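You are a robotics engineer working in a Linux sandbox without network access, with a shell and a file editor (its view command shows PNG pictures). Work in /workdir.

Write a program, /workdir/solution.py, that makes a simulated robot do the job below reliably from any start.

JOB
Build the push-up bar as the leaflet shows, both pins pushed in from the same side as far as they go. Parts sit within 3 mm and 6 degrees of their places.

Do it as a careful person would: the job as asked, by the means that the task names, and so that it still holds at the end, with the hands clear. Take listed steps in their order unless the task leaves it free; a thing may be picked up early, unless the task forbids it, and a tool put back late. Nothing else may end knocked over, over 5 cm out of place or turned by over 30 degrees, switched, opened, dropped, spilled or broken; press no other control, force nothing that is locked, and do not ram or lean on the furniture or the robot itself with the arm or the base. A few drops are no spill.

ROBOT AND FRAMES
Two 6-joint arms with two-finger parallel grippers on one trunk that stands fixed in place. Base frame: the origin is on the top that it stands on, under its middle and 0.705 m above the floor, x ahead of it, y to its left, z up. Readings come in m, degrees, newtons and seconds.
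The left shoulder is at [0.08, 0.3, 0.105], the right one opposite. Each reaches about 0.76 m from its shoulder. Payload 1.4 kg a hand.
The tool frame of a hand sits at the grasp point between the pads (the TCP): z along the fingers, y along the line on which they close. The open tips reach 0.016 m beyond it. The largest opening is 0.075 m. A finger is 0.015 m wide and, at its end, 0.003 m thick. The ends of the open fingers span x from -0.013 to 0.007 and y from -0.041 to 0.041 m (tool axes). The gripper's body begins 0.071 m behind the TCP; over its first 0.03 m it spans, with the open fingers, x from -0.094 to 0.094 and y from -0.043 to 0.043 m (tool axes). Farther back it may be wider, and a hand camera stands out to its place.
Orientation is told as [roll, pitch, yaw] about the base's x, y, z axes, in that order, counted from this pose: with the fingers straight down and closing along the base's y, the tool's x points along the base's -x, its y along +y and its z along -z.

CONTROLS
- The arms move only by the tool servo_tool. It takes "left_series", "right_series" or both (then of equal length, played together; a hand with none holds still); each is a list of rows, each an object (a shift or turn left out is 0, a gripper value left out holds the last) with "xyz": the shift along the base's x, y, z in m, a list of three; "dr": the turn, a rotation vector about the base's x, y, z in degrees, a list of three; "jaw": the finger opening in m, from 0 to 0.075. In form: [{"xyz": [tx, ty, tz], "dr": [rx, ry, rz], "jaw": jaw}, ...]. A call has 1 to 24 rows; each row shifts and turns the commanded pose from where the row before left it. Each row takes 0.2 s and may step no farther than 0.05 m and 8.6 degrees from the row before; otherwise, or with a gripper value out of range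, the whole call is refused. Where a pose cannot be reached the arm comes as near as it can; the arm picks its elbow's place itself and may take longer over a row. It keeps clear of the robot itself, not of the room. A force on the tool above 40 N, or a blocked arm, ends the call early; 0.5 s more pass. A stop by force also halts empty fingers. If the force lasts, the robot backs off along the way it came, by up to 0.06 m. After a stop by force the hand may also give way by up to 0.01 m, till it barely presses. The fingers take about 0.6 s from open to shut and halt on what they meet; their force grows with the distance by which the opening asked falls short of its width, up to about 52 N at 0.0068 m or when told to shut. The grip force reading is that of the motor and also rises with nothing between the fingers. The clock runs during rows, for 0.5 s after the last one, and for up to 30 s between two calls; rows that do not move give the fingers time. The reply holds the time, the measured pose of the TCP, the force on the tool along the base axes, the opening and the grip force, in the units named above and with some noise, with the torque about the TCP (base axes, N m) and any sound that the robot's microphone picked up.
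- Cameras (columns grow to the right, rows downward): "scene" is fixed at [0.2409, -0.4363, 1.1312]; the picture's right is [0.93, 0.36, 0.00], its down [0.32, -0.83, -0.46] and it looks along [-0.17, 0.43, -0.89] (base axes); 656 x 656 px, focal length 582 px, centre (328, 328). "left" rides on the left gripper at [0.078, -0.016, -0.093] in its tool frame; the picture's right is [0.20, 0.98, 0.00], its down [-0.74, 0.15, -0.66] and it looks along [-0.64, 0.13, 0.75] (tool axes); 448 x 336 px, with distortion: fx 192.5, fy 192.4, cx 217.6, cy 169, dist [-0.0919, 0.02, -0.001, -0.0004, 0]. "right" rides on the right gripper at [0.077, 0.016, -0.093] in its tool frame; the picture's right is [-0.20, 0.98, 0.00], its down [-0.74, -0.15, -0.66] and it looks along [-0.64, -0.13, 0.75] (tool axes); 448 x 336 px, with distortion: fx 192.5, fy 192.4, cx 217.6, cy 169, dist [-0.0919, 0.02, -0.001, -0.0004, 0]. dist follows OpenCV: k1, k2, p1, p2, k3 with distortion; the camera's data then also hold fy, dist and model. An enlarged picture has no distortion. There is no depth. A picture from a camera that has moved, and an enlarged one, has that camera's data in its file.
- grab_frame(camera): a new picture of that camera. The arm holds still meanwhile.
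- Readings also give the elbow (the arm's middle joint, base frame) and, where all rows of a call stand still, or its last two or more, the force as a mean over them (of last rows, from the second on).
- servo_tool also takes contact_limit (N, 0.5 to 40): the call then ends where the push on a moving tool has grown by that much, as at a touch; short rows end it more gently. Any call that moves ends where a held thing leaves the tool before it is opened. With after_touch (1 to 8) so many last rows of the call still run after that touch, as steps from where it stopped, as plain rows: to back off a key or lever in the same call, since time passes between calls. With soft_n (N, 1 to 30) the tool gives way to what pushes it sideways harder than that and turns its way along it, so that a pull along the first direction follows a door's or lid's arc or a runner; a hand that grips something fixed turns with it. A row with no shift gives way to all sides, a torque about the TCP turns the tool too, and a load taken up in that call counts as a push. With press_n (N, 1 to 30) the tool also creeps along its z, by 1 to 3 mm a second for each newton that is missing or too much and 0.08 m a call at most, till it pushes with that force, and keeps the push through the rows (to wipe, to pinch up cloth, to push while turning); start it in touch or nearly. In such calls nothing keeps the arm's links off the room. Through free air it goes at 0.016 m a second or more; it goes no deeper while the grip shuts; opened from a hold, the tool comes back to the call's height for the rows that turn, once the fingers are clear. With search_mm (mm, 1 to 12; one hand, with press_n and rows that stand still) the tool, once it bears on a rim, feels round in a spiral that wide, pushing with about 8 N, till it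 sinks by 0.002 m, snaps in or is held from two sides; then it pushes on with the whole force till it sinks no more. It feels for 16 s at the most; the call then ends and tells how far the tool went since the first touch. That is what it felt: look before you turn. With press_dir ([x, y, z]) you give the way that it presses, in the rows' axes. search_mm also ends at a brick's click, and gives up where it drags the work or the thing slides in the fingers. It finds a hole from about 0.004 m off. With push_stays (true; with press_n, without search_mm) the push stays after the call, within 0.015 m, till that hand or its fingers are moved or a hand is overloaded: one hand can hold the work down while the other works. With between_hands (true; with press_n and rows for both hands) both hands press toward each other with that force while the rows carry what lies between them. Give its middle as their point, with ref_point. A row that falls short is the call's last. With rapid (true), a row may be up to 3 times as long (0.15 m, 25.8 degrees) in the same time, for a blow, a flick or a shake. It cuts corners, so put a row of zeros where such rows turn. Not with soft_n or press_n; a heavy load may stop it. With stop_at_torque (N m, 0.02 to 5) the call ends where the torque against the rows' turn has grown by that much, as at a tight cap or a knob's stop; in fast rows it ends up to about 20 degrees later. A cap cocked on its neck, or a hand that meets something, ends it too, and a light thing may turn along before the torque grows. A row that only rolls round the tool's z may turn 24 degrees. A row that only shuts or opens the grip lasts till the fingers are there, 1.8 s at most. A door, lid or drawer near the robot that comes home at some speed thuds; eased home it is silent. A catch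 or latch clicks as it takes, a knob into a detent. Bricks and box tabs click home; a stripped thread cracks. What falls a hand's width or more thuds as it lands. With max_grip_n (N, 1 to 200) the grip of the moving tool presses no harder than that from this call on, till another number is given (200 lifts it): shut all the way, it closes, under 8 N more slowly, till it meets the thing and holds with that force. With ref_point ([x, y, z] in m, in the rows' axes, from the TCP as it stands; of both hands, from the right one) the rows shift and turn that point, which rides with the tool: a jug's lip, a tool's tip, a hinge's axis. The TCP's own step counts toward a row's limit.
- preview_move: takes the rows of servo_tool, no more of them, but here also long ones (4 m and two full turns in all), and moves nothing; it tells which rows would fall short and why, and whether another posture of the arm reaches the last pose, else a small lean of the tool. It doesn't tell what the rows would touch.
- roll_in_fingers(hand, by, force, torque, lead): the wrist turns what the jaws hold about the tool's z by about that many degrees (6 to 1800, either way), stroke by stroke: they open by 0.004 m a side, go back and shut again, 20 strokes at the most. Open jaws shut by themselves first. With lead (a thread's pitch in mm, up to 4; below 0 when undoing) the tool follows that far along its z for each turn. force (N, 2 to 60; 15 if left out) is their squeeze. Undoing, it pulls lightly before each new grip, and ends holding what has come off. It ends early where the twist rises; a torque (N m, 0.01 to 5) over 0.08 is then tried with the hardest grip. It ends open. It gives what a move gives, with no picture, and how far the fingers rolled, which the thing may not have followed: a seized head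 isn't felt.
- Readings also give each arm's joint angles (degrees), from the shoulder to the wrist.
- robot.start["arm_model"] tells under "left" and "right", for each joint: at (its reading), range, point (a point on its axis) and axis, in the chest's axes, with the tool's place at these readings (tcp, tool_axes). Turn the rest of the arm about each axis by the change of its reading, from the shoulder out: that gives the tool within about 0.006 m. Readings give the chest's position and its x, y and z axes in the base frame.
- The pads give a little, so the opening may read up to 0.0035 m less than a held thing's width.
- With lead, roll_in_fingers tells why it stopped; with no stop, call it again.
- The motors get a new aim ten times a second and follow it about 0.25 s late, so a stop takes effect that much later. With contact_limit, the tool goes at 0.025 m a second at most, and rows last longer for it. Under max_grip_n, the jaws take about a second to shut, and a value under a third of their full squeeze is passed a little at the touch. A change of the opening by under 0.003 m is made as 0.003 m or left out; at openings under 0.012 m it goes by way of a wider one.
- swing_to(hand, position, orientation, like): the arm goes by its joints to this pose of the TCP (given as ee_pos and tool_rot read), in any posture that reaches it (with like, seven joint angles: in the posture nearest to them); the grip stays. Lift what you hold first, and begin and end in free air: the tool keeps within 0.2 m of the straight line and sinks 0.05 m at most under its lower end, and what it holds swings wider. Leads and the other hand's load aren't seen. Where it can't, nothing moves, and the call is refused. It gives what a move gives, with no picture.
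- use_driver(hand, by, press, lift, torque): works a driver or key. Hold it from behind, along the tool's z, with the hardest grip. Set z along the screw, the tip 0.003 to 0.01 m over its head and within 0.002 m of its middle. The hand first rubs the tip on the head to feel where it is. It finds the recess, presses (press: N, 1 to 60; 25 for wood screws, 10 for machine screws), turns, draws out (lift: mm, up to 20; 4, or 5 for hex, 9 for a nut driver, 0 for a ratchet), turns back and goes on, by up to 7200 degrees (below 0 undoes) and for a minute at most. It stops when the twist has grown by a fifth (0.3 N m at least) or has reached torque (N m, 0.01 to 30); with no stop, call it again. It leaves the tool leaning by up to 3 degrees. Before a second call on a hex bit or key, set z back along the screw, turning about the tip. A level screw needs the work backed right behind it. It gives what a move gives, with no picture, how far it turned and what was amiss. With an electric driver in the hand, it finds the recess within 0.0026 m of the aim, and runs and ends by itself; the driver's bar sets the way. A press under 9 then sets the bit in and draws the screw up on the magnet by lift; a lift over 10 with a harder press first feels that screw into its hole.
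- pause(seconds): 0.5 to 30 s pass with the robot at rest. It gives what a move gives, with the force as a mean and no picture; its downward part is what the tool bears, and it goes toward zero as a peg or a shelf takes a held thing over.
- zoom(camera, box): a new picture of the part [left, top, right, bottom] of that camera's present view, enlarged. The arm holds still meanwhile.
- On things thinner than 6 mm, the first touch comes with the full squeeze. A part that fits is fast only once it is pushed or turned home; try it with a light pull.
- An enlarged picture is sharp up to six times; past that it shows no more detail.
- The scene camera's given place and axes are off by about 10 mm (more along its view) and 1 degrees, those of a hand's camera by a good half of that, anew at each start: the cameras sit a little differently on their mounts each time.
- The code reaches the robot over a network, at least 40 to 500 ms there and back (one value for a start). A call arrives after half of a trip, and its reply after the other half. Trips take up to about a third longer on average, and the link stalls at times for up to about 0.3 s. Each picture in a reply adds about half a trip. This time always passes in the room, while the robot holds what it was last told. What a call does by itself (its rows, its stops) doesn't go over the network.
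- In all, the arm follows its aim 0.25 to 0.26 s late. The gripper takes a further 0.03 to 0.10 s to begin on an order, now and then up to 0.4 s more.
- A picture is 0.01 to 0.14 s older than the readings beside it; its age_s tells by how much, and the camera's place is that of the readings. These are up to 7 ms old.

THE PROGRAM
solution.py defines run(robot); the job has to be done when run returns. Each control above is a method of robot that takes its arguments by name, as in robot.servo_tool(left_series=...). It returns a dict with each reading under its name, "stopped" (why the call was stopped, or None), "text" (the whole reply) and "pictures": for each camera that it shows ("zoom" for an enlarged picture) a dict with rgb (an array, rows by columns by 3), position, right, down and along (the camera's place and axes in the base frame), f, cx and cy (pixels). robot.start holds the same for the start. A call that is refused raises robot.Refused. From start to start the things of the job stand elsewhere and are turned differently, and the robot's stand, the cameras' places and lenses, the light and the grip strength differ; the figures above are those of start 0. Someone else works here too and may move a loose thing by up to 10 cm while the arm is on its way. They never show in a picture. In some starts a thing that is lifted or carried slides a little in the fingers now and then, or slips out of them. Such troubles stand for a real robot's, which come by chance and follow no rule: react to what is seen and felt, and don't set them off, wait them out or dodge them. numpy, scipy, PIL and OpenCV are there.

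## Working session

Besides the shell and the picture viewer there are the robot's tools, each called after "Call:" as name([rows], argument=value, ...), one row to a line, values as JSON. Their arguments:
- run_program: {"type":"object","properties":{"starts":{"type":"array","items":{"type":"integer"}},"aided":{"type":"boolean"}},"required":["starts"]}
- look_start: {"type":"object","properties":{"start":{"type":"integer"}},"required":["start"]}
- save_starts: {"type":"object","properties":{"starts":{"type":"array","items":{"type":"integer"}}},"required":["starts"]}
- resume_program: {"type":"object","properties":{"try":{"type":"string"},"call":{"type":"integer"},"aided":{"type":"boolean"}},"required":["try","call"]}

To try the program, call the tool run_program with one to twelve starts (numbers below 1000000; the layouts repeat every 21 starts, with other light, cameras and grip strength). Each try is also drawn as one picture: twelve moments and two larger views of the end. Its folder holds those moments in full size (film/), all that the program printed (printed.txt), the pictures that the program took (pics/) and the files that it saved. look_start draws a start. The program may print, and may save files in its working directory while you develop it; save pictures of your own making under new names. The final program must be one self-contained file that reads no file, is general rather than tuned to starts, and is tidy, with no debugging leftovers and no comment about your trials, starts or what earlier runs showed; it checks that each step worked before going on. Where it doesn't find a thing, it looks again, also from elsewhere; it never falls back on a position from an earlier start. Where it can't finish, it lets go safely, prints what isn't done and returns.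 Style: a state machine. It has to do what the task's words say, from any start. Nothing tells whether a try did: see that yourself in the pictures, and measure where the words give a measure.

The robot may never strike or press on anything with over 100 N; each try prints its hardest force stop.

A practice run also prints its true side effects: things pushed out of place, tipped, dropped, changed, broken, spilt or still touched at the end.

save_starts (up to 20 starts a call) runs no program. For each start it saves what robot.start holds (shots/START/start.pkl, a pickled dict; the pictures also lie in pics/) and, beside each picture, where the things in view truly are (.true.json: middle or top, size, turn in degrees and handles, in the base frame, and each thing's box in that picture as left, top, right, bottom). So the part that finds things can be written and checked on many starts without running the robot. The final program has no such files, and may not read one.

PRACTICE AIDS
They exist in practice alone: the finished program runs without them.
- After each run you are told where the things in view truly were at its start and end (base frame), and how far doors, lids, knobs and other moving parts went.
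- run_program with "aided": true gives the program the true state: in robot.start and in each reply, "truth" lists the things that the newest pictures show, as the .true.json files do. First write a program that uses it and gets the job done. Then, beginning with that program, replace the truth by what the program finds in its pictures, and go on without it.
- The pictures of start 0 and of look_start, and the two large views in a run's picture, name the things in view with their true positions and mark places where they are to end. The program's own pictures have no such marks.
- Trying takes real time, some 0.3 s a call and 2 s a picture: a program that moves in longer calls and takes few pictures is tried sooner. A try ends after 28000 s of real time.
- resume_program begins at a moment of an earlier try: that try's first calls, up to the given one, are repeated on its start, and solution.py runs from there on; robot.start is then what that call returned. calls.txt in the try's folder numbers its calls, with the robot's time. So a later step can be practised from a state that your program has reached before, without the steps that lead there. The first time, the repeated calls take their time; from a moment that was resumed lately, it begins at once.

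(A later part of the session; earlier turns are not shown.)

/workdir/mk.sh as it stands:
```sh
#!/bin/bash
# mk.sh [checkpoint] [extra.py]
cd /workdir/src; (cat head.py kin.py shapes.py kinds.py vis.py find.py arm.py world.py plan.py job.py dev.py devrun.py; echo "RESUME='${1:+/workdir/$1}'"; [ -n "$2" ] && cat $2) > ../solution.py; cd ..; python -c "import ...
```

```bash
cd /workdir && cat src/arm.py src/world.py
```

```text
# -------------------------------------------------------------------- arms

class Drift:
    """Learns how the true tool pose departs from the read one. A Kalman filter holds offsets of
    the joints, of the foot and of the tool, and a rest that fades as the posture changes."""

    def __init__(self, hand):
        self.hand, self.q, self.mean = hand, None, np.zeros(24)
        self.rest = spread(2.0, 0.45)
        sizes = [np.radians([1, 1.3, 1.3, 2, 2, 2]) ** 2, np.diag(spread(4, 0.6)),
                 np.diag(spread(3.5, 0.6)), np.diag(self.rest)]
        self.covariance = np.diag(np.concatenate(sizes))

    def basis(self, q):
        foot, upper, fore, wrist, tool = links(self.hand, q)
        pivot = apply(tool, -WRIST_TO_TCP)
        axes = [EZ, upper[:3, 1], fore[:3, 1], wrist[:3, 1], wrist[:3, 0], tool[:3, 2], EX, EY, EZ]
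        points = [link[:3, 3] for link in (foot, upper, fore, wrist)] + [pivot] * 2 + [foot[:3, 3]] * 3
        back = tool[:3, :3].T
        turns = np.vstack([back @ np.cross(axes, tool[:3, 3] - points).T, back @ np.transpose(axes)])
        return np.hstack([turns, np.vstack([back, np.zeros((3, 3))]), np.eye(6), np.eye(6)]
                         )[:, [*range(6), 9, 10, 11, 6, 7, 8, *range(12, 24)]]

    def state_at(self, q):
        keep = np.ones(24)
        if self.q is not None:
            keep[18:] = math.exp(-np.sum((q - self.q) ** 2) / 45 ** 2)
        covariance = self.covariance * np.outer(keep, keep)
        covariance[18:, 18:] += (1 - keep[-1] ** 2) * self.rest + spread(0.6, 0.15)
        return self.mean * keep, covariance

    def error(self, q):
        return self.basis(q) @ self.state_at(q)[0]

    def doubt(self, q):
        basis = self.basis(q)
        return basis @ self.state_at(q)[1] @ basis.T

    def learn(self, q, error, doubt):
        """Takes in the error and its covariance as a fit has left them."""
        (mean, covariance), basis = self.state_at(q), self.basis(q)
        before = basis @ covariance @ basis.T
        gain = covariance @ basis.T @ np.linalg.inv(before)
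        self.q, self.mean = q, mean + gain @ (error - basis @ mean)
        self.covariance = covariance - gain @ (before - doubt) @ gain.T


class Arm:
    """One arm with its hand and camera. Its joints stick until the command leads them by a
    friction band, so every move adds that lead, joint by joint, in the direction of travel."""

    def __init__(self, robot, hand):
        self.robot, self.hand, self.drift = robot, hand, Drift(hand)
        self.lens = robot.start["pictures"][hand]
        self.command = read_tool(robot.start, hand)
        self.mount = inv(self.command) @ camera_pose(self.lens)
        self.tool = Body("tool", palm_shape())
        box = Shape(margin=0.005).solid(corners((-0.014, 0.014), (-0.014, 0.014), (-0.028, 0)))
        self.camera = Body(hand, box, self.mount, self.tool)
        self.hold = Body("hold", parent=self.tool)
        self.fingers = [Body("finger", finger_shape(side), parent=self.tool) for side in (-1, 1)]
        self.links = [Body("link", shape) for shape in link_shapes()]
        self.bodies = [self.tool, self.camera, *self.fingers, *self.links]
        self.lead = np.array([[-0.45, -1.6, -1.2, -1.0, -0.95, -0.8], [0.45, 1.3, 0.6, 1.0, 0.95, 0.8]])
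        self.note(robot.start)

    def note(self, reply):
        self.reply, self.width = reply, reply[self.hand + "_grip_width"]
        for side, finger in zip((-1, 1), self.fingers):
            finger.local = pose([0, side * self.width / 2, 0])
        self.stands_at(read_tool(reply, self.hand))

    def stands_at(self, read):
        self.read, self.q = read, inverse(self.hand, read)
        self.tool.local = nudged(read, self.drift.error(self.q))
        for body, where in zip(self.links, links(self.hand, self.q)):
            body.local = where

    def learn(self, doubt):
        """Keeps what a fit has found out about the tool's true pose."""
        self.drift.learn(self.q, twist_to(self.read, self.tool.local), doubt)

    def joints_for(self, goal, rounds=3):
        """The joint readings at which the tool truly is at the goal, or None."""
        q = inverse(self.hand, goal)
        for _ in range(rounds):
            if q is not None:
                q = inverse(self.hand, goal @ inv(nudged(np.eye(4), self.drift.error(q))))
        return q

    def lag(self):
        commanded = inverse(self.hand, self.command)
        return np.zeros(6) if commanded is None else commanded - self.q

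    def play(self, commands, jaw=None, **options):
        """Sends commanded poses, one row each."""
        for first in range(0, len(commands), 24):
            rows = []
            for goal in commands[first:first + 24]:
                rows.append({"xyz": (goal[:3, 3] - self.command[:3, 3]).tolist(),
                             "dr": np.degrees(rotvec(goal[:3, :3] @ self.command[:3, :3].T)).tolist()})
                if jaw is not None:
                    rows[-1]["jaw"] = float(jaw)
                self.command = goal
            self.note(self.robot.servo_tool(**{self.hand + "_series": rows}, **options))
            if self.reply["stopped"] or "out of reach" in self.reply["text"]:
                self.command = self.read.copy()
                raise Setback("the %s arm was stopped: %s" % (self.hand, self.reply["text"]))

    def send(self, joints, **options):
        """Commands the given joint angles one after the other, then lets the arm come to rest."""
        commands, last = [], self.command
        for q in joints:
            goal = forward(self.hand, np.clip(q, JOINT_LOW + 0.3, JOINT_HIGH - 0.3))
            distance, angle = gap(last, goal)
            count = max(1, math.ceil(max(distance / 0.048, angle / 8.3)))
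            commands += [between(last, goal, (k + 1) / count) for k in range(count)]
            last = goal
        self.play(commands + [last] * 2, **options)

    def follow(self, path, free=True, **options):
        """Takes the joints through the given angles. Free moves teach the friction bands."""
        start, at, lag = self.q, self.q, self.lag()
        moving = np.abs(np.array(path) - start).max(0) > [0.08, 0.1, 0.1, 0.15, 0.15, 0.25]
        way, run, joints = np.zeros(6), np.zeros(6), []
        for q in path:
            new = np.where(moving & (np.abs(q - at) > 1e-3), np.sign(q - at), way)
            way, run = new, np.where(new == way, run, 0) + np.abs(q - at)
            held = np.clip(lag, *(self.lead.mean(0) + 0.6 * (self.lead - self.lead.mean(0))))
            wanted = np.where(way == 0, held, np.where(way > 0, self.lead[1], self.lead[0]))
            if not joints and np.abs(wanted - lag).max() > 0.6:
                joints.append(at + lag + 0.85 * (wanted - lag))
            lag, at = wanted, np.where(way != 0, q, at)
            joints.append(at + lag)
        self.send(joints, **options)
        for i, lag in enumerate(self.lag()):
            if free and way[i]:
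                side, gain = int(way[i] > 0), 0.7 if run[i] > 1.2 else 0.3
                self.lead[side, i] += gain * np.clip(lag - self.lead[side, i], -1, 1)

    def swing(self, path, **options):
        """Follows a path of joint angles at travelling speed, easing in and out."""
        path = np.array([self.q, *path])
        steps = np.diff(path, axis=0)
        marks = np.r_[0, np.cumsum(np.abs(steps / [4.5, 4.5, 5, 7, 7, 12]).max(1) + 1e-6)]
        count = max(2, math.ceil(marks[-1]))
        shares = np.r_[0.3, np.arange(1, count), count - 0.45, count - 0.15, count] / count
        self.follow(np.array([np.interp(shares * marks[-1], marks, q) for q in path.T]).T, **options)

    def line(self, goal, speed=0.06, **options):
        """Straight move of the tool to a true pose."""
        start = self.tool.pose
        distance, angle = gap(start, goal)
        count = max(1, math.ceil(max(distance / (0.2 * speed), angle / (60 * speed))))
        shares = [(k + 1) / count for k in range(count)]
        if distance > 0.008:
            shares.insert(-1, 1 - 0.3 / count)
        path = [self.joints_for(between(start, goal, share)) for share in shares]
        if any(q is None for q in path) or joint_margin(path[-1]) < 0.5:
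            raise Setback("the %s arm cannot reach there" % self.hand)
        self.follow(path, **options)

    def settle(self, goal, within=0.0005, tries=4):
        for _ in range(tries):
            distance, angle = gap(self.tool.pose, goal)
            if distance < within and angle < 600 * within:
                break
            self.line(goal, speed=0.03)

    def grip(self, opening, **options):
        self.play([self.command], jaw=opening, **options)


# -------------------------------------------------------------------- world

FLAT = spread((0.8, 0.8, 0.2), (0.05, 0.05, 0.3))
IN_FINGERS = spread((2.5, 1.5, 2.5), (1.2, 3.5, 1.2))
SEEN = 0.55


class World:
    """The robot and the things as they are believed to stand, kept in line with pictures."""

    def __init__(self, robot):
        self.robot, self.chance = robot, np.random.default_rng(0)
        self.arms = {hand: Arm(robot, hand) for hand in SIDE}
        self.lens = robot.start["pictures"]["scene"]
        self.eye = Body("scene", local=camera_pose(self.lens))
        self.stand = Body("stand", stand_shape())
        self.sole, self.tray = Thing(sole_kind()), Thing(tray_kind())
        upright, pin = upright_kind(), pin_kind()
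        self.parts = [Thing(upright, pose([x, 0.055, 0.021]), self.tray) for x in (-0.105, -0.035)]
        self.parts += [Thing(bar_kind(), pose([0, -0.055, TRAY_FLOOR + BAR_RADIUS]), self.tray)]
        self.parts += [Thing(pin, pose([x, 0.055, TRAY_FLOOR + PIN_SHAFT]), self.tray) for x in (0.04, 0.105)]
        self.known = set(self.parts)

    def things(self):
        """The things whose places are known."""
        return [thing for thing in (self.sole, self.tray, *self.parts)
                if all(link in self.known for link in thing.chain() if isinstance(link, Thing))]

    def machine(self):
        return [self.stand, *self.arms["left"].bodies, *self.arms["right"].bodies]

    def blockers(self):
        return self.machine() + self.things()

    def zoom(self, points, arm=None):
        """A picture of just these points, by the arm's camera or else the scene camera."""
        camera, lens = (arm.camera, arm.lens) if arm else (self.eye, self.lens)
        size = np.array(lens["rgb"].shape[1::-1])
        rays = np.clip(project(camera, 1.0, 0.0, points)[0], -1.4, 1.4)
        rays *= 1 + lens.get("dist", [0.0])[0] * (rays ** 2).sum(1, keepdims=True).clip(0, 1.5)
        pixels = np.clip(rays * lens["f"] + [lens["cx"], lens["cy"]], 0, size)
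        low, high = pixels.min(0), pixels.max(0)
        span = np.floor(size * np.clip(1.15 * ((high - low) / size).max() + 0.03, 0.17, 1))
        corner = np.floor(np.clip((low + high - span) / 2, 0, size - span))
        box = [int(v) for v in (*corner, *(corner + span))]
        data = self.robot.zoom(camera=camera.name, box=box)["pictures"]["zoom"]
        if arm:
            arm.stands_at(camera_pose(data) @ inv(arm.mount))
        return Picture(data, camera)

    def overview(self):
        return Picture(self.robot.grab_frame(camera="scene")["pictures"]["scene"], self.eye)

    def match(self, pictures, groups, free, tries=8, blockers=None):
        """Fits the free bodies to the pictures from several starting points and keeps the best.
        Every group of bodies counts the same, whatever its size."""
        blockers, order = blockers or self.blockers(), list(free)
        bodies = list(dict.fromkeys(itertools.chain(*groups)))
        priors = best = {body: body.local for body in free}
        top, doubts, repeats = -1.0, None, 0
        shaken = [body for body in order if free[body] is not FLAT] or order
        for attempt in range(tries):
            if attempt:
                body = shaken[attempt % len(shaken)]
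                body.local = nudged(priors[body], 1.3 * self.chance.multivariate_normal(np.zeros(6), free[body]))
            found = fit(pictures, bodies, free, blockers, priors=priors, spacing=6.0)
            shares = [share for share, count in (support(pictures, group, blockers) for group in groups)
                      if count > 8]
            off = sum(twist @ np.linalg.solve(free[body], twist)
                      for body, twist in ((b, twist_to(priors[b], b.local)) for b in free))
            score = np.mean(shares or [0]) - 0.0015 * off
            repeats = 0 if score > top + 0.012 else repeats + (score > top - 0.012)
            if score > top:
                top, doubts, best = score, found, {body: body.local for body in free}
            for body in free:
                body.local = best[body]
            if min(shares or [0]) > 0.88 or (top > 0.68 and repeats >= len(shaken) + 1):
                break
        return doubts

    def sees(self, pictures, *bodies):
        """Whether the pictures show the bodies where they are believed to be (None: not in view)."""
        share, count = support(pictures, bodies, self.blockers())
        return bool(share > SEEN) if count > 15 else None

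    def look(self, arm, points, loose, helpers=()):
        """Takes pictures of the points and fits the hands, the sole, the tray and the loose bodies.
        Returns the pictures. A fit that they do not bear out is undone."""
        arms = [arm, *helpers]
        pictures = [self.zoom(points, each) for each in arms]
        if Solids(self.machine()).hide(self.eye, points).mean() < 0.75:
            pictures.append(self.zoom(points))
        things = self.things()
        free = {each.tool: each.drift.doubt(each.q) for each in arms}
        free.update({thing: FLAT for thing in (self.sole, self.tray) if thing in things})
        free.update(loose)
        groups = [[thing for thing in things if body in thing.chain()] for body in loose]
        fixed = [thing for thing in things if arm.tool not in thing.chain()]
        before = {body: body.local for body in free}
        doubts = self.match(pictures, [fixed, *groups], free, 10 if arm.drift.q is not None else 30)
        for each, picture in zip(arms, pictures):
            if self.sees([picture], *fixed):
                each.learn(doubts[each.tool])
            else:
                each.tool.local = before[each.tool]
        for body in free:
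            carried = [thing for thing in things if body in thing.chain()]
            if body.name != "tool" and not self.sees(pictures, *carried):
                body.local = before[body]
        return pictures

    def aim_scene_camera(self):
        """Corrects the scene camera's place by the arms' base plates."""
        picture, machine, prior = self.overview(), self.machine(), self.eye.local
        shift, _ = picture.best_shift([self.stand], Solids(machine), 0.045 * picture.f, 1)
        self.eye.local = nudged(prior, np.r_[0, 0, 0, shift[1], -shift[0], 0] / picture.f)
        fit([picture], [self.stand], {self.eye: spread((7, 7, 12), 0.7)}, machine, (4, 3, 2, 2),
            {self.eye: prior}, 3.0)
        if support([picture], [self.stand], machine)[0] < SEEN:
            self.eye.local = prior
        return picture

    def aim_hand_camera(self, arm, pictures):
        """Corrects a hand camera's place on its mount by the fingers."""
        self.match(pictures, [arm.fingers], {arm.camera: spread(3.5, 0.5)}, 16, [arm.tool, *arm.fingers])
        if support(pictures, arm.fingers, [arm.tool, *arm.fingers])[0] < SEEN:
            arm.camera.local = arm.mount

    def find(self, thing, picture, centre, radius, arm=None):
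        """Seeks a thing around a point of the picture, and makes sure of it in a closer one."""
        self.known.discard(thing)
        covers, was, parent = self.machine(), thing.pose, thing.parent
        small = thing in self.parts
        heights = [0, TRAY_FLOOR, SOLE_HEIGHT] if small else [0]
        play = spread(4, 6) if small else spread((6, 6, 0.1), (0.02, 0.02, 3))
        places = propose(picture, thing, centre, radius, heights, covers)
        if thing is self.tray:
            places += [where @ spin(EZ, 180) for where in places[:2]]
        self.known.add(thing)
        family, ranked = [other for other in self.things() if thing in other.chain()], []
        for where in places:
            thing.place(where)
            fit([picture], family, {thing: play}, self.blockers(), (4, 3, 2, 2), spacing=3.0)
            ranked.append((support([picture], family, self.blockers())[0]
                           + 0.3 * colour_match(picture, thing, self.blockers()), thing.pose))
        for _, where in sorted(ranked, key=lambda item: -item[0])[:3]:
            thing.place(nearest_twin(thing.kind, where, was))
            closer = self.zoom(thing.cloud(), arm)
            self.match([closer], [family], {thing: play})
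            if self.sees([closer], *family) and colour_match(closer, thing, self.blockers()) > 0.2:
                return closer
        thing.place(was, parent)
        self.known.discard(thing)
        return None
```

```bash
cd /workdir && cat src/plan.py
```

```text
# ----------------------------------------------------------------- planning

SPARE = 0.02            # how much wider than a part the fingers open
BACK_OFF = 0.055        # how far the hand stands back from a grasp


def hand_probes():
    """Balls that cover a shut hand: place, radius, the room wanted round them, and their finger."""
    rows = []
    for side in (-1, 1):
        sections = finger_sections(side)
        for a, b in zip(sections, sections[1:]):
            for share, across in itertools.product((0, 0.34, 0.67), (0, 0.5)):
                ring = a + share * (b - a)
                for point in ring + across * (np.roll(ring, 1, 0) - ring):
                    rows.append([*point, 0, np.interp(point[2], [-0.05, 0, 0.01], [0.008, 0.003, 0.0015]), side])
    balls = [(corners(np.linspace(-0.082, 0, 5), np.linspace(-0.033, 0.033, 4), [-0.073]), 0.014),
             (corners([-0.044], [0], np.linspace(-0.11, -0.17, 3)), 0.032),
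             (corners(np.linspace(0, 0.06, 4), [0], [-0.12]), 0.012),
             (corners([0.086], [-0.016, 0.016], [-0.104]), 0.02)]
    return np.array(rows + [[*point, radius, 0.012, 0] for points, radius in balls for point in points])


HAND_PROBES = hand_probes()
FOREARM_PROBES = corners(np.linspace(0, FOREARM, 7), [0], [FOREARM_RISE])
WRIST_PROBES = np.array([[0, 0, -0.035], [0.06, 0, -WRIST_LINK]])


@dataclass
class Seat:
    """Where a part is to go. It travels along way, and the last stretch of that lies in the fit."""
    name: str
    kind: Kind
    body: Body
    way: np.ndarray                 # in the seat's own frame
    depth: float = 0.0
    short: float = 0.0              # what is left to push when the fingers let go
    part: Thing = None

    def back(self, distance):
        """The part's pose that far short of home."""
        return self.body.pose @ pose(-distance * self.way)


class Planner:
    """Rates poses of one arm among the things as they stand now: 1 is ample, below 0 impossible."""

    def __init__(self, world, arm, keep_out, moving=None):
        self.arm = arm
        others = [body for body in world.blockers() if body not in arm.bodies and body is not moving]
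        self.room = Solids(others + keep_out)

    def rate_joints(self, q, tool, width, load=(), wanted=1.0):
        foot, upper, fore, wrist, _ = links(self.arm.hand, q)
        probes = HAND_PROBES
        hand = apply(tool, probes[:, :3] + np.outer(probes[:, 5], EY) * width / 2)
        points = np.vstack([hand, apply(fore, FOREARM_PROBES), apply(wrist, WRIST_PROBES),
                            apply(tool, np.reshape(load, (-1, 3)))])
        radii = np.r_[probes[:, 3], np.full(9, 0.04), np.zeros(len(load))]
        needs = np.r_[probes[:, 4], np.full(9, 0.012), np.full(len(load), 0.004)].clip(0.004 * (wanted - 1))
        clear = np.minimum(self.room.distance(points), points[:, 2]) - radii
        own = apply(inv(upper), hand)
        own[:, 2] -= own[:, 2].clip(-SHOULDER_UP, UPPER_ARM)
        own_clear = (np.linalg.norm(own, axis=1) - probes[:, 3]).min() - 0.05
        return min(1.0, (clear / needs).min(), own_clear / 0.02, (joint_margin(q) - 2) / 8)

    def rate(self, tools, width, floor=0.0):
        """The worst rating of some poses; gives up once it is no better than the floor."""
        worst = 1.0
        for tool in tools:
            if tool[2, 2] > 0.3 or joint_margin(inverse(self.arm.hand, tool)) < -4:
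                return -1.0
            q = self.arm.joints_for(tool, 1)
            worst = min(worst, -1.0 if q is None else self.rate_joints(q, tool, width))
            if worst <= floor:
                break
        return worst

    def best_twin(self, kind, grasp, places):
        """The twin with which a grasp serves best at all these places of a part, and its rating."""
        best = (-1.0, None)
        for twin in kind.twins:
            tools = [place @ twin @ grasp.pose for place in places]
            tilt = 0.25 * abs(tools[0][2, 1])
            if 1 - tilt > best[0]:
                tools.append(tools[0] @ pose([0, 0, -BACK_OFF]))
                rating = self.rate(tools, grasp.width + SPARE, max(best[0] + tilt, 0))
                if rating > 0.15 and rating - tilt > best[0]:
                    best = (rating - tilt, twin)
        return best

    def pick(self, kind, where, grasp):
        return self.best_twin(kind, grasp, [where, shifted(where, 0.035 * EZ)])

    def put(self, seat, grasp):
        return self.best_twin(seat.kind, grasp, [seat.back(seat.short), seat.back(seat.depth + 0.02)])

    def route(self, goal, width, load=()):
        """Joint angles that lead to the goal, arching over whatever is in the way."""
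        start, shares, best = self.arm.q, np.linspace(0, 1, 17)[1:], (-9.0, None)
        for lift, lead in itertools.product((0, 8, 16, 26, 38), (0.0, 0.12)):
            eased = np.clip((shares - lead) / (1 - 2 * lead), 0, 1)
            arch = np.minimum(1, np.minimum(shares, 1 - shares) / 0.25)
            path = start + np.outer(eased, goal - start) + np.outer(arch, [0, -lift, -0.2 * lift, 0, 0, 0])
            path = np.clip(path, JOINT_LOW + 2, JOINT_HIGH - 2)
            rating = min(self.rate_joints(q, nudged(forward(self.arm.hand, q), self.arm.drift.error(q)),
                                          width, load, 1 + 5 * height)
                         + max(0, (10 - joint_margin(q)) / 8)
                         for q, height in zip(path[:-1], arch))
            best = max(best, (rating - lift / 200, path), key=lambda item: item[0])
            if rating > 0.95:
                break
        if best[0] < -0.2:
            raise Setback("no clear way for the %s arm" % self.arm.hand)
        return best[1]

    def viewpoints(self, point, distance=0.14):
        """Tool poses from which the hand's camera sees a point, the best first."""
        rated = []
        for yaw, lean, side in itertools.product(range(0, 360, 30), (0, 15, 30, 45), (-25, 0, 25)):
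            frame = turn(EZ, yaw) @ turn(EY, -lean) @ turn(EX, side) @ TOOL_DOWN
            tool = pose(point - frame @ [0.01, 0, distance], frame)
            rated.append((self.rate([tool], 0.1) - lean / 200 - abs(side) / 200, tool))
        return [tool for rating, tool in sorted(rated, key=lambda item: -item[0]) if rating > 0.3]
```

```bash
cd /workdir && cat src/job.py src/dev.py src/devrun.py
```

```text
# ------------------------------------------------------------ state machine

class State(enum.Enum):
    WAKE = enum.auto()
    SURVEY = enum.auto()
    CHOOSE = enum.auto()
    FETCH = enum.auto()
    CARRY = enum.auto()
    INSERT = enum.auto()
    LAY = enum.auto()
    RELEASE = enum.auto()
    PUSH = enum.auto()
    INSPECT = enum.auto()
    RECOVER = enum.auto()
    GIVE_UP = enum.auto()
    DONE = enum.auto()


WORK_AREA = corners(np.linspace(0.12, 0.55, 8), np.linspace(-0.22, 0.38, 10), (0.01, 0.1))
IN_PLACE = spread((2, 2, 0.8), (2, 2, 2))


class Job:
    def __init__(self, robot):
        self.robot, self.world = robot, World(robot)
        self.arm, self.helper = self.world.arms["left"], self.world.arms["right"]
        self.keep_out = []
        self.seat = self.target = self.part = self.grasp = self.twin = None
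        sole, kinds = self.world.sole, [part.kind for part in self.world.parts]
        self.seats = [Seat("upright", kinds[0], Body("seat", None, pose([x, 0, 0]), sole), -EZ, TENON)
                      for x in (-SOCKET_X, SOCKET_X)]
        self.seats += [Seat("grip bar", kinds[2], Body("seat", None, pose([0, 0, HOLE_Z]), sole), -EZ,
                            UPRIGHT_TOP - HOLE_Z + BAR_RADIUS)]
        self.seats += [Seat("pin", kinds[3], Body("seat", None, facing_y(-1, UPRIGHT_HALF, x, HOLE_Z), sole),
                            -EZ, PIN_SHAFT, 0.016) for x in (-SOCKET_X, SOCKET_X)]

    def run(self, state=State.WAKE):
        while state is not State.DONE:
            state = self.step(state)

    def step(self, state):
        return getattr(self, state.name.lower())()

    # ---- helpers

    def holding(self):
        return self.part is not None and self.part.parent is self.arm.hold

    def planner(self, arm=None, moving=None):
        return Planner(self.world, arm or self.arm, self.keep_out, self.part if self.holding() else moving)

    def travel(self, goal, arm=None):
        """Takes an arm through free air to a tool pose or to joint angles."""
        arm = arm or self.arm
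        q = goal if goal.ndim == 1 else arm.joints_for(goal)
        if joint_margin(q) < 1:
            raise Setback("the %s arm cannot reach there" % arm.hand)
        load = apply(inv(arm.tool.pose), self.part.cloud()) if self.holding() and arm is self.arm else ()
        arm.swing(self.planner(arm).route(q, arm.width, load))

    def park(self, arm):
        """Swings an arm outward, to where it hides least of the work from the scene camera."""
        def hidden(q):
            bodies = [Body("link", body.shape, where) for body, where
                      in zip([*arm.links, arm.tool], links(arm.hand, q))]
            return Solids(bodies).hide(self.world.eye, WORK_AREA).sum()
        if arm is self.arm:
            choices = [[-bearing, -15, 90, 70, 90, 0] for bearing in (50, 70)]
        else:
            choices = [[-bearing, *rest, 90, 0] for bearing in (60, 45, 85) for rest in ([0, 90, 70], [30, 65, 55])]
        self.travel(min(np.array(choices, float), key=hidden), arm)

    def tool_at(self, where):
        """The tool pose that puts the held part at a pose."""
        return where @ self.twin @ inv(self.part.pose) @ self.arm.tool.pose

    # ---- states

    def wake(self):
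        """Lifts both hands clear of the table and out of the scene camera's way."""
        for arm in (self.arm, self.helper):
            arm.swing([arm.q + [0, -4, -6, -2, 0, 0], arm.q + [0, -14, -8, -4, 0, 0]])
            tips = np.vstack([finger.cloud()[:24] for finger in arm.fingers])
            first = self.world.zoom(tips, arm)
            self.park(arm)
            tips = np.vstack([finger.cloud()[:24] for finger in arm.fingers])
            self.world.aim_hand_camera(arm, [first, self.world.zoom(tips, arm)])
        return State.SURVEY

    def survey(self):
        world = self.world
        picture = world.aim_scene_camera()
        closer = [world.find(thing, picture, WORK_AREA.mean(0), 0.42) for thing in (world.sole, world.tray)]
        if world.sole.pose[:3, 0] @ (world.tray.pose - world.sole.pose)[:3, 3] < 0:
            world.sole.local = world.sole.local @ spin(EZ, 180)
        free = {thing: spread((6, 6, 0.1), (0.02, 0.02, 1)) for thing in (world.sole, world.tray)}
        free.update({part: IN_PLACE for part in world.parts})
        free[world.eye] = spread((4, 4, 8), 0.4)
        fit([picture, *closer], [world.stand, *world.things()], free, world.blockers(), (6, 4, 3, 2, 2, 2))
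        beyond = Shape().solid(corners((0.17, 0.6), (0.0, 0.6), (0, 0.22)))
        beyond.solid(corners((0.03, 0.6), (0.2, 0.6), (0, 0.2)))
        self.keep_out = [Body("other things", beyond, world.tray.pose)]
        return State.CHOOSE

    def choose(self):
        """Takes the leaflet's next step, and plans the grasp for it."""
        self.seat = next((seat for seat in self.seats if seat.part is None), None)
        if self.seat is None:
            return State.INSPECT
        used = [seat.part for seat in self.seats]
        self.part = next(part for part in self.world.parts if part.kind is self.seat.kind and part not in used)
        planner, kind, where = self.planner(moving=self.part), self.part.kind, self.part.pose
        picks = [(planner.pick(kind, where, grasp), planner.put(self.seat, grasp), grasp) for grasp in kind.grasps]
        rated = [(min(pick[0], put[0]) - grasp.cost, pick[1], grasp, self.seat) for pick, put, grasp in picks
                 if pick[1] is not None and put[1] is not None]
        if not rated:
            takes = sorted((item for item in picks if item[0][1] is not None), key=lambda item: item[2].cost - item[0][0])
            gives = sorted((item for item in picks if item[1][1] is not None), key=lambda item: item[2].cost - item[1][0])
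            for spot in self.spots(kind):
                again = max([min(put[0], planner.pick(kind, spot.body.pose, grasp)[0]) - grasp.cost
                             for _, put, grasp in gives[:3]], default=-1)
                for pick, _, grasp in takes[:8] if again > -0.3 else []:
                    rating, twin = planner.put(spot, grasp)
                    if twin is not None:
                        rated.append((min(pick[0], rating) - grasp.cost + again, pick[1], grasp, spot))
        if not rated:
            raise Setback("no way to bring the %s to its place" % kind.name)
        _, twin, self.grasp, self.target = max(rated, key=lambda item: item[0])
        self.part.local = self.part.local @ twin
        return State.FETCH

    def spots(self, kind):
        """Places in the tray where a part can be laid down to be gripped anew."""
        spots = []
        for x, yaw in itertools.product((-0.03, 0.04), range(0, 360, 30)):
            lying = spin(EZ, yaw) @ kind.restings[0]
            middle = apply(lying, np.vstack(kind.shape.hulls)).mean(0)
            local = shifted(lying, [x - middle[0], -0.04 - middle[1], TRAY_FLOOR + 0.0005])
            spots.append(Seat("tray", kind, Body("spot", None, local, self.world.tray), -local[2, :3]))
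        return spots

    def fetch(self):
        world, arm, part, grasp = self.world, self.arm, self.part, self.grasp
        if abs(arm.width - grasp.width - SPARE) > 0.004:
            arm.grip(grasp.width + SPARE)
        if arm.drift.q is None:
            self.travel(self.planner().viewpoints(part.pose[:3, 3] + 0.05 * EZ)[0])
            world.look(arm, world.tray.cloud(), {})
        self.travel(part.pose @ grasp.pose @ pose([0, 0, -BACK_OFF]))
        for back in (0.02, 0.0):
            around = np.vstack([part.cloud(), part.pose[:3, 3] + corners(*[(-0.04, 0.04)] * 3)])
            pictures = world.look(arm, around, {part: IN_PLACE})
            if not world.sees(pictures, part):
                raise Setback("the %s is not where it was" % part.name)
            arm.line(part.pose @ grasp.pose @ pose([0, 0, -back]))
        arm.settle(part.pose @ grasp.pose, 0.0012, 2)
        arm.grip(0.0)
        if abs(arm.width - grasp.width) > 0.006:
            raise Setback("the fingers did not close on the %s" % part.name)
        arm.hold.local, part.parent, part.local = np.eye(4), arm.hold, inv(grasp.pose)
        arm.line(shifted(arm.tool.pose, 0.038 * EZ), free=False)
        return State.CARRY

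    def sight(self):
        """Looks at the held part and at the place where it is to go."""
        world, part, seat = self.world, self.part, self.target
        points = np.vstack([part.cloud(), apply(seat.back(seat.depth), np.vstack(part.shape.hulls)),
                            apply(seat.back(seat.depth), part.shape.hulls[-1].mean(0)) + corners(*[(-0.025, 0.025)] * 3)])
        pictures = world.look(self.arm, points, {self.arm.hold: IN_FINGERS})
        if not world.sees(pictures, part):
            raise Setback("the %s is not seen in the fingers" % part.name)
        return pictures

    def carry(self):
        seat = self.target
        rating, self.twin = self.planner().put(seat, self.grasp)
        if self.twin is None:
            raise Setback("the place of the %s is out of reach" % self.part.name)
        self.travel(self.tool_at(seat.back(seat.depth + 0.03)))
        self.sight()
        return State.INSERT if seat is self.seat else State.LAY

    def miss(self):
        """How the held part stands to its seat, in the seat's axes."""
        return twist_to(self.target.body.pose, self.part.pose @ inv(self.twin))

    def insert(self):
        arm, seat, aim = self.arm, self.target, np.zeros(3)
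        for attempt in range(8):
            arm.line(self.tool_at(seat.back(seat.depth + 0.012)))
            self.sight()
            arm.line(self.tool_at(seat.back(seat.depth - 0.007) @ pose(aim)), 0.04, free=False)
            miss = self.miss()
            print("  peck", attempt, mmdeg(miss), "aim", aim * 1000, arm.reply["left_wrist_force"])
            if miss[2] < seat.depth - 0.0035:
                break
            self.sight()
            print("   seen", mmdeg(self.miss()))
            aim[:2] -= 0.6 * self.miss()[:2]
        else:
            raise Setback("the %s does not go in" % self.part.name)
        for beyond in (0.002, 0.008, 0.02):
            arm.line(self.tool_at(seat.back(seat.short - beyond)), 0.04, free=False)
            print("  push", mmdeg(self.miss()), arm.reply["left_wrist_force"])
            if self.miss()[2] < seat.short + 0.001:
                break
        self.sight()
        print("   seen", mmdeg(self.miss()))
        return State.RELEASE

    def lay(self):
        self.arm.line(self.tool_at(self.target.back(0.01)))
        self.sight()
        self.arm.line(self.tool_at(self.target.back(-0.001)), 0.03, free=False)
        return State.RELEASE

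    def release(self):
        world, arm, part, seat = self.world, self.arm, self.part, self.target
        arm.send([arm.q + arm.lead.mean(0)])
        arm.grip(self.grasp.width + SPARE)
        part.place(seat.back(max(0, -seat.way @ self.miss()[:3]) if seat.short else 0), seat.body.parent)
        arm.line(arm.tool.pose @ pose([0, 0, -BACK_OFF]))
        pictures = world.look(arm, np.vstack([part.cloud(), part.pose[:3, 3] + corners(*[(-0.04, 0.04)] * 3)]), {part: IN_PLACE})
        print("  released", world.sees(pictures, part), mmdeg(twist_to(seat.body.pose, part.pose)))
        if seat is self.seat:
            seat.part = part
        return State.PUSH if seat.short else State.CHOOSE

    def push(self):
        return State.CHOOSE

    def inspect(self):
        self.park(self.arm)
        return State.DONE


def run(robot):
    Job(robot).run()

# ---------------------------------------------------------------- dev helpers
import pickle as _pickle, time as _time, traceback as _tb
np.set_printoptions(precision=2, suppress=True, linewidth=200)
class Rec:
    """records every call"""
    def __init__(self, robot):
        self._r = robot; self.start = robot.start; self.Refused = robot.Refused; self.log = [("start", {}, self._strip(robot.start))]
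    def _strip(self, r):
        out = dict(r)
        out["pictures"] = {k: {a: b for a, b in p.items() if a != "rgb"} for k, p in r.get("pictures", {}).items()}
        return out
    def __getattr__(self, name):
        if name.startswith('__'): raise AttributeError(name)
        def f(**kw):
            try:
                r = getattr(self._r, name)(**kw)
            except self.Refused as e:
                self.log.append((name, kw, {"refused": str(e)})); raise
            self.log.append((name, kw, self._strip(r)))
            return r
        return f
    def save(self):
        _pickle.dump(self.log, open("log.pkl", "wb"))
def truth(r, name):
    return [o for o in r["truth"] if o["name"] == name]
def tool_frame(yaw, lean=0.0, side=0.0):
    return turn(EZ, yaw) @ turn(EY, -lean) @ turn(EX, side) @ TOOL_DOWN
def mmdeg(t): return np.r_[t[:3]*1000, np.degrees(t[3:])]
def draw(p,bodies,blockers,k=1,spacing=4):
    im=cv2.resize(np.ascontiguousarray(p.rgb[:,:,::-1]),None,fx=k,fy=k,interpolation=cv2.INTER_CUBIC); so=Solids(blockers)
    for b in bodies:
        pts,ways=p.outline(b,so,spacing)
        if not len(pts): continue
        px,n=p.normals(b,pts,ways); off,c=p.edges_near(px,n,3)
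        for (u,v),o,cc in zip(px,off,c):
            cv2.circle(im,(int(round(((u+.5)*k-.5)*16)),int(round(((v+.5)*k-.5)*16))),14,(0,255,0) if abs(o)<1.2 and cc>FAINT else (255,0,255),-1,cv2.LINE_AA,4)
    return im

# ---------------------------------------------------------------- dev run
import sys as _sys, types as _types, os as _os
_m=_types.ModuleType('_sol'); _sys.modules['_sol']=_m
for _k,_v in list(globals().items()):
    if isinstance(_v,type) and _v.__module__==__name__: _v.__module__='_sol'; setattr(_m,_k,_v)
class _P(_pickle.Pickler):
    def persistent_id(self,o): return 'robot' if isinstance(o,Rec) else None
_N=[0]; _REC=[None]
def _n(): return _N[0]+len(_REC[0].log)-1
_look=World.look
def _look2(self,arm,points,loose,helpers=()):
    t0=_time.process_time(); b4={b:b.local for b in [*loose,self.sole,self.tray]}; e0=arm.drift.error(arm.q); q0=arm.q
    ps=_look(self,arm,points,loose,helpers); bl=self.blockers(); th=self.things()
    s='   look#%d'%_n()
    for p in ps: s+=' [%s f%d'%(p.camera.name[0],p.f)+''.join(' %s %.2f/%d'%(t.name[:3],*r) for t in th for r in [support([p],[t],bl)] if r[1]>12)+']'
    s+=' dtool %s'%mmdeg(arm.drift.error(arm.q)-e0)
    for b in b4:
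        d=mmdeg(twist_to(b4[b],b.local))
        if np.abs(d).max()>.3: s+=' d%s %s'%(b.name[:4],d)
    print(s.replace('  ',' '),'%.1fs'%(_time.process_time()-t0))
    ims=[draw(p,th,bl) for p in ps]; H=max(i.shape[0] for i in ims)
    cv2.imwrite('look_%03d.jpg'%_n(),np.hstack([cv2.resize(i,(i.shape[1]*H//i.shape[0],H)) for i in ims]))
    return ps
World.look=_look2
_step=Job.step
def _step2(self,state):
    _P(open('ck_%03d_%s.pkl'%(_n(),state.name),'wb')).dump((self,state.name)); t0=_time.process_time()
    print('%s #%d t=%.0f'%(state.name,_n(),self.arm.reply['clock']))
    new=_step(self,state)
    if state is State.CHOOSE and new is State.FETCH:
        T=self.part.pose@self.grasp.pose; print('  plan',self.part.name,'->',self.target.name,'z in part',self.grasp.pose[:3,2],'q',inverse('left',T).round(),'%.1fs'%(_time.process_time()-t0))
    if state is State.WAKE: print('  mounts',[mmdeg(twist_to(a.mount,a.camera.local)) for a in self.world.arms.values()])
    if state is State.SURVEY: print('  ',[(t.name,(t.pose[:3,3]*1000).round(1),round(math.degrees(math.atan2(t.pose[1,0],t.pose[0,0])),1)) for t in (self.world.sole,self.world.tray)])
    return new
Job.step=_step2
def run(robot):
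    robot=Rec(robot); _REC[0]=robot
    try:
        if RESUME and robot.start['clock']>0:
            class U(_pickle.Unpickler):
                def persistent_load(self,i): return robot
            job,state=U(open(RESUME,'rb')).load(); _N[0]=int(RESUME.split('ck_')[1][:3]); state=State[state]
            if 'patch' in globals(): state=patch(job,state)
            job.run(state)
        else: Job(robot).run()
    finally: robot.save()
```

```bash
cd /workdir && ./mk.sh && wc -l solution.py
```

```text
1555 solution.py
```

Call:
run_program(starts=[1])

```text
start 1: the program crashed; ended at 21 s after 13 calls; force stops 0; side effects: none; picture: runs/011_start1/film.png
truly, at the start (base frame, m): bar sole middle [0.222, 0.054, 0.012], turned 63.0 degrees; grip bar middle [0.517, 0.225, 0.022], turned 41.0 degrees; bar upright middle [0.365, 0.239, 0.063], turned 41.0 degrees; locking pin middle [0.474, 0.334, 0.041], turned 41.0 degrees; bar upright middle [0.418, 0.285, 0.063], turned 41.0 degrees; locking pin middle [0.523, 0.377, 0.041], turned 41.0 degrees; bar tray middle [0.481, 0.267, 0.014], turned 41.0 degrees; coffee pad middle [0.442, 0.583, 0.018], turned 135.0 degrees; coffee pad middle [0.442, 0.583, 0.006], turned 135.0 degrees; coffee mill middle [0.587, 0.573, 0.083], turned 45.0 degrees; coffee mill drawer middle [0.603, 0.557, 0.032], slid to 0.0 (shut 0.0, open 0.075); coffee mill crank middle [0.634, 0.62, 0.198], turned to 0.0 degrees (shut 0.0, open 360.0); coffee carafe middle [0.406, 0.693, 0.058], turned -55.0 degrees
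truly, at the end (base frame, m): bar sole middle [0.222, 0.054, 0.012], turned 63.0 degrees; grip bar middle [0.517, 0.225, 0.022], turned 41.0 degrees; bar upright middle [0.365, 0.239, 0.063], turned 41.0 degrees; locking pin middle [0.474, 0.334, 0.041], turned 41.0 degrees; bar upright middle [0.418, 0.285, 0.063], turned 41.0 degrees; locking pin middle [0.523, 0.377, 0.041], turned 41.0 degrees; coffee pad middle [0.442, 0.583, 0.018], turned 135.0 degrees; coffee carafe middle [0.406, 0.693, 0.058], turned -55.0 degrees; coffee pad middle [0.442, 0.583, 0.006], turned 135.0 degrees; coffee mill middle [0.587, 0.573, 0.083], turned 45.0 degrees; bar tray middle [0.481, 0.267, 0.014], turned 41.0 degrees; coffee mill crank middle [0.634, 0.62, 0.198], turned to 0.0 degrees (shut 0.0, open 360.0); coffee mill drawer middle [0.603, 0.557, 0.032], slid to 0.0 (shut 0.0, open 0.075)
truly, parts that move: coffee mill drawer slides from 0 (shut) to 75 (open) mm: 0 at the start, 0 to 0 on the way, 0 at the end; coffee mill crank turns from 0 (shut) to 360 (open) degrees: 0 at the start, 0 to 0 on the way, 0 at the end
WAKE #0 t=0
  mounts [array([ 0.93, -0.32, -6.45, -0.  , -0.03, -0.3 ]), array([-1.34, -0.91,  4.6 , -0.14,  0.16,  0.77])]
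SURVEY #8 t=7
Traceback (most recent call last):
  File "solution.py", line 1553, in run
    else: Job(robot).run()
          ~~~~~~~~~~~~~~^^
  File "solution.py", line 1270, in run
    state = self.step(state)
  File "solution.py", line 1537, in _step2
    new=_step(self,state)
  File "solution.py", line 1273, in step
    return getattr(self, state.name.lower())()
           ~~~~~~~~~~~~~~~~~~~~~~~~~~~~~~~~~^^
  File "solution.py", line 1330, in survey
    fit([picture, *closer], [world.stand, *world.things()], free, world.blockers(), (6, 4, 3, 2, 2, 2))
    ~~~^^^^^^^^^^^^^^^^^^^^^^^^^^^^^^^^^^^^^^^^^^^^^^^^^^^^^^^^^^^^^^^^^^^^^^^^^^^^^^^^^^^^^^^^^^^^^^^^
  File "solution.py", line 650, in fit
    samples = [(p, body, *p.outline(body, solids, spacing)) for p in pictures for body in bodies]
                          ^^^^^^^^^
AttributeError: 'NoneType' object has no attribute 'outline'
```

```bash
cd /workdir && ls runs/011_start1 runs/011_start1/pics && cat runs/011_start1/calls.txt | cut -c1-200 && cat tmp/lib.py tmp/grid.py && python tmp/grid.py tmp/g.jpg 3 600 $(ls runs/011_start1/pics/*.png | tail -6)
```

```text
runs/011_start1:
calls.txt
ck_000_WAKE.pkl
ck_008_SURVEY.pkl
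film
film.png
log.pkl
pics
printed.txt
solution.py

runs/011_start1/pics:
000_left.json
000_left.png
000_right.json
000_right.png
000_scene.json
000_scene.png
002_zoom.json
002_zoom.png
005_zoom.json
005_zoom.png
007_zoom.json
007_zoom.png
010_zoom.json
010_zoom.png
011_scene.json
011_scene.png
012_zoom.json
012_zoom.png
013_zoom.json
013_zoom.png
014_zoom.json
014_zoom.png
016_zoom.json
016_zoom.png
1 2.6 s servo_tool
2 2.7 s zoom
3 7.0 s servo_tool
4 7.0 s zoom
5 9.7 s servo_tool
6 9.8 s zoom
7 14.4 s servo_tool
8 14.5 s zoom
9 14.7 s grab_frame
10 17.0 s zoom
11 19.6 s zoom
12 20.2 s zoom
13 20.8 s zoom
import os,json,pickle,glob,sys,time
os.chdir('/workdir')
exec(''.join(open('src/%s.py'%n).read() for n in 'head kin shapes kinds vis find arm world plan job dev'.split() if os.path.exists('src/%s.py'%n)))
def montage(ims,n,path,w=None):
    if w: ims=[cv2.resize(i,(w,int(i.shape[0]*w/i.shape[1])),interpolation=cv2.INTER_AREA) for i in ims]
    H=max(i.shape[0] for i in ims); W=max(i.shape[1] for i in ims)
    ims=[np.pad(i,((0,H-i.shape[0]),(0,W-i.shape[1]),(0,0))) for i in ims]
    while len(ims)%n: ims.append(ims[0]*0)
    cv2.imwrite(path,np.vstack([np.hstack(ims[k:k+n]) for k in range(0,len(ims),n)]))
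import sys,cv2,numpy as np
out=sys.argv[1]; n=int(sys.argv[2]); w=int(sys.argv[3]); fs=sys.argv[4:]
ims=[]
for f in fs:
    im=cv2.imread(f); h=int(round(im.shape[0]*w/im.shape[1])); im=cv2.resize(im,(w,h),interpolation=cv2.INTER_AREA if w<im.shape[1] else cv2.INTER_CUBIC)
    cv2.putText(im,f.split('/')[-1][:-4],(4,14),0,0.5,(0,255,0),1); ims.append(im)
H=max(i.shape[0] for i in ims)
ims=[np.vstack([i,np.zeros((H-i.shape[0],w,3),np.uint8)]) for i in ims]
while len(ims)%n: ims.append(np.zeros_like(ims[0]))
cv2.imwrite(out,np.vstack([np.hstack(ims[k:k+n]) for k in range(0,len(ims),n)]))
```

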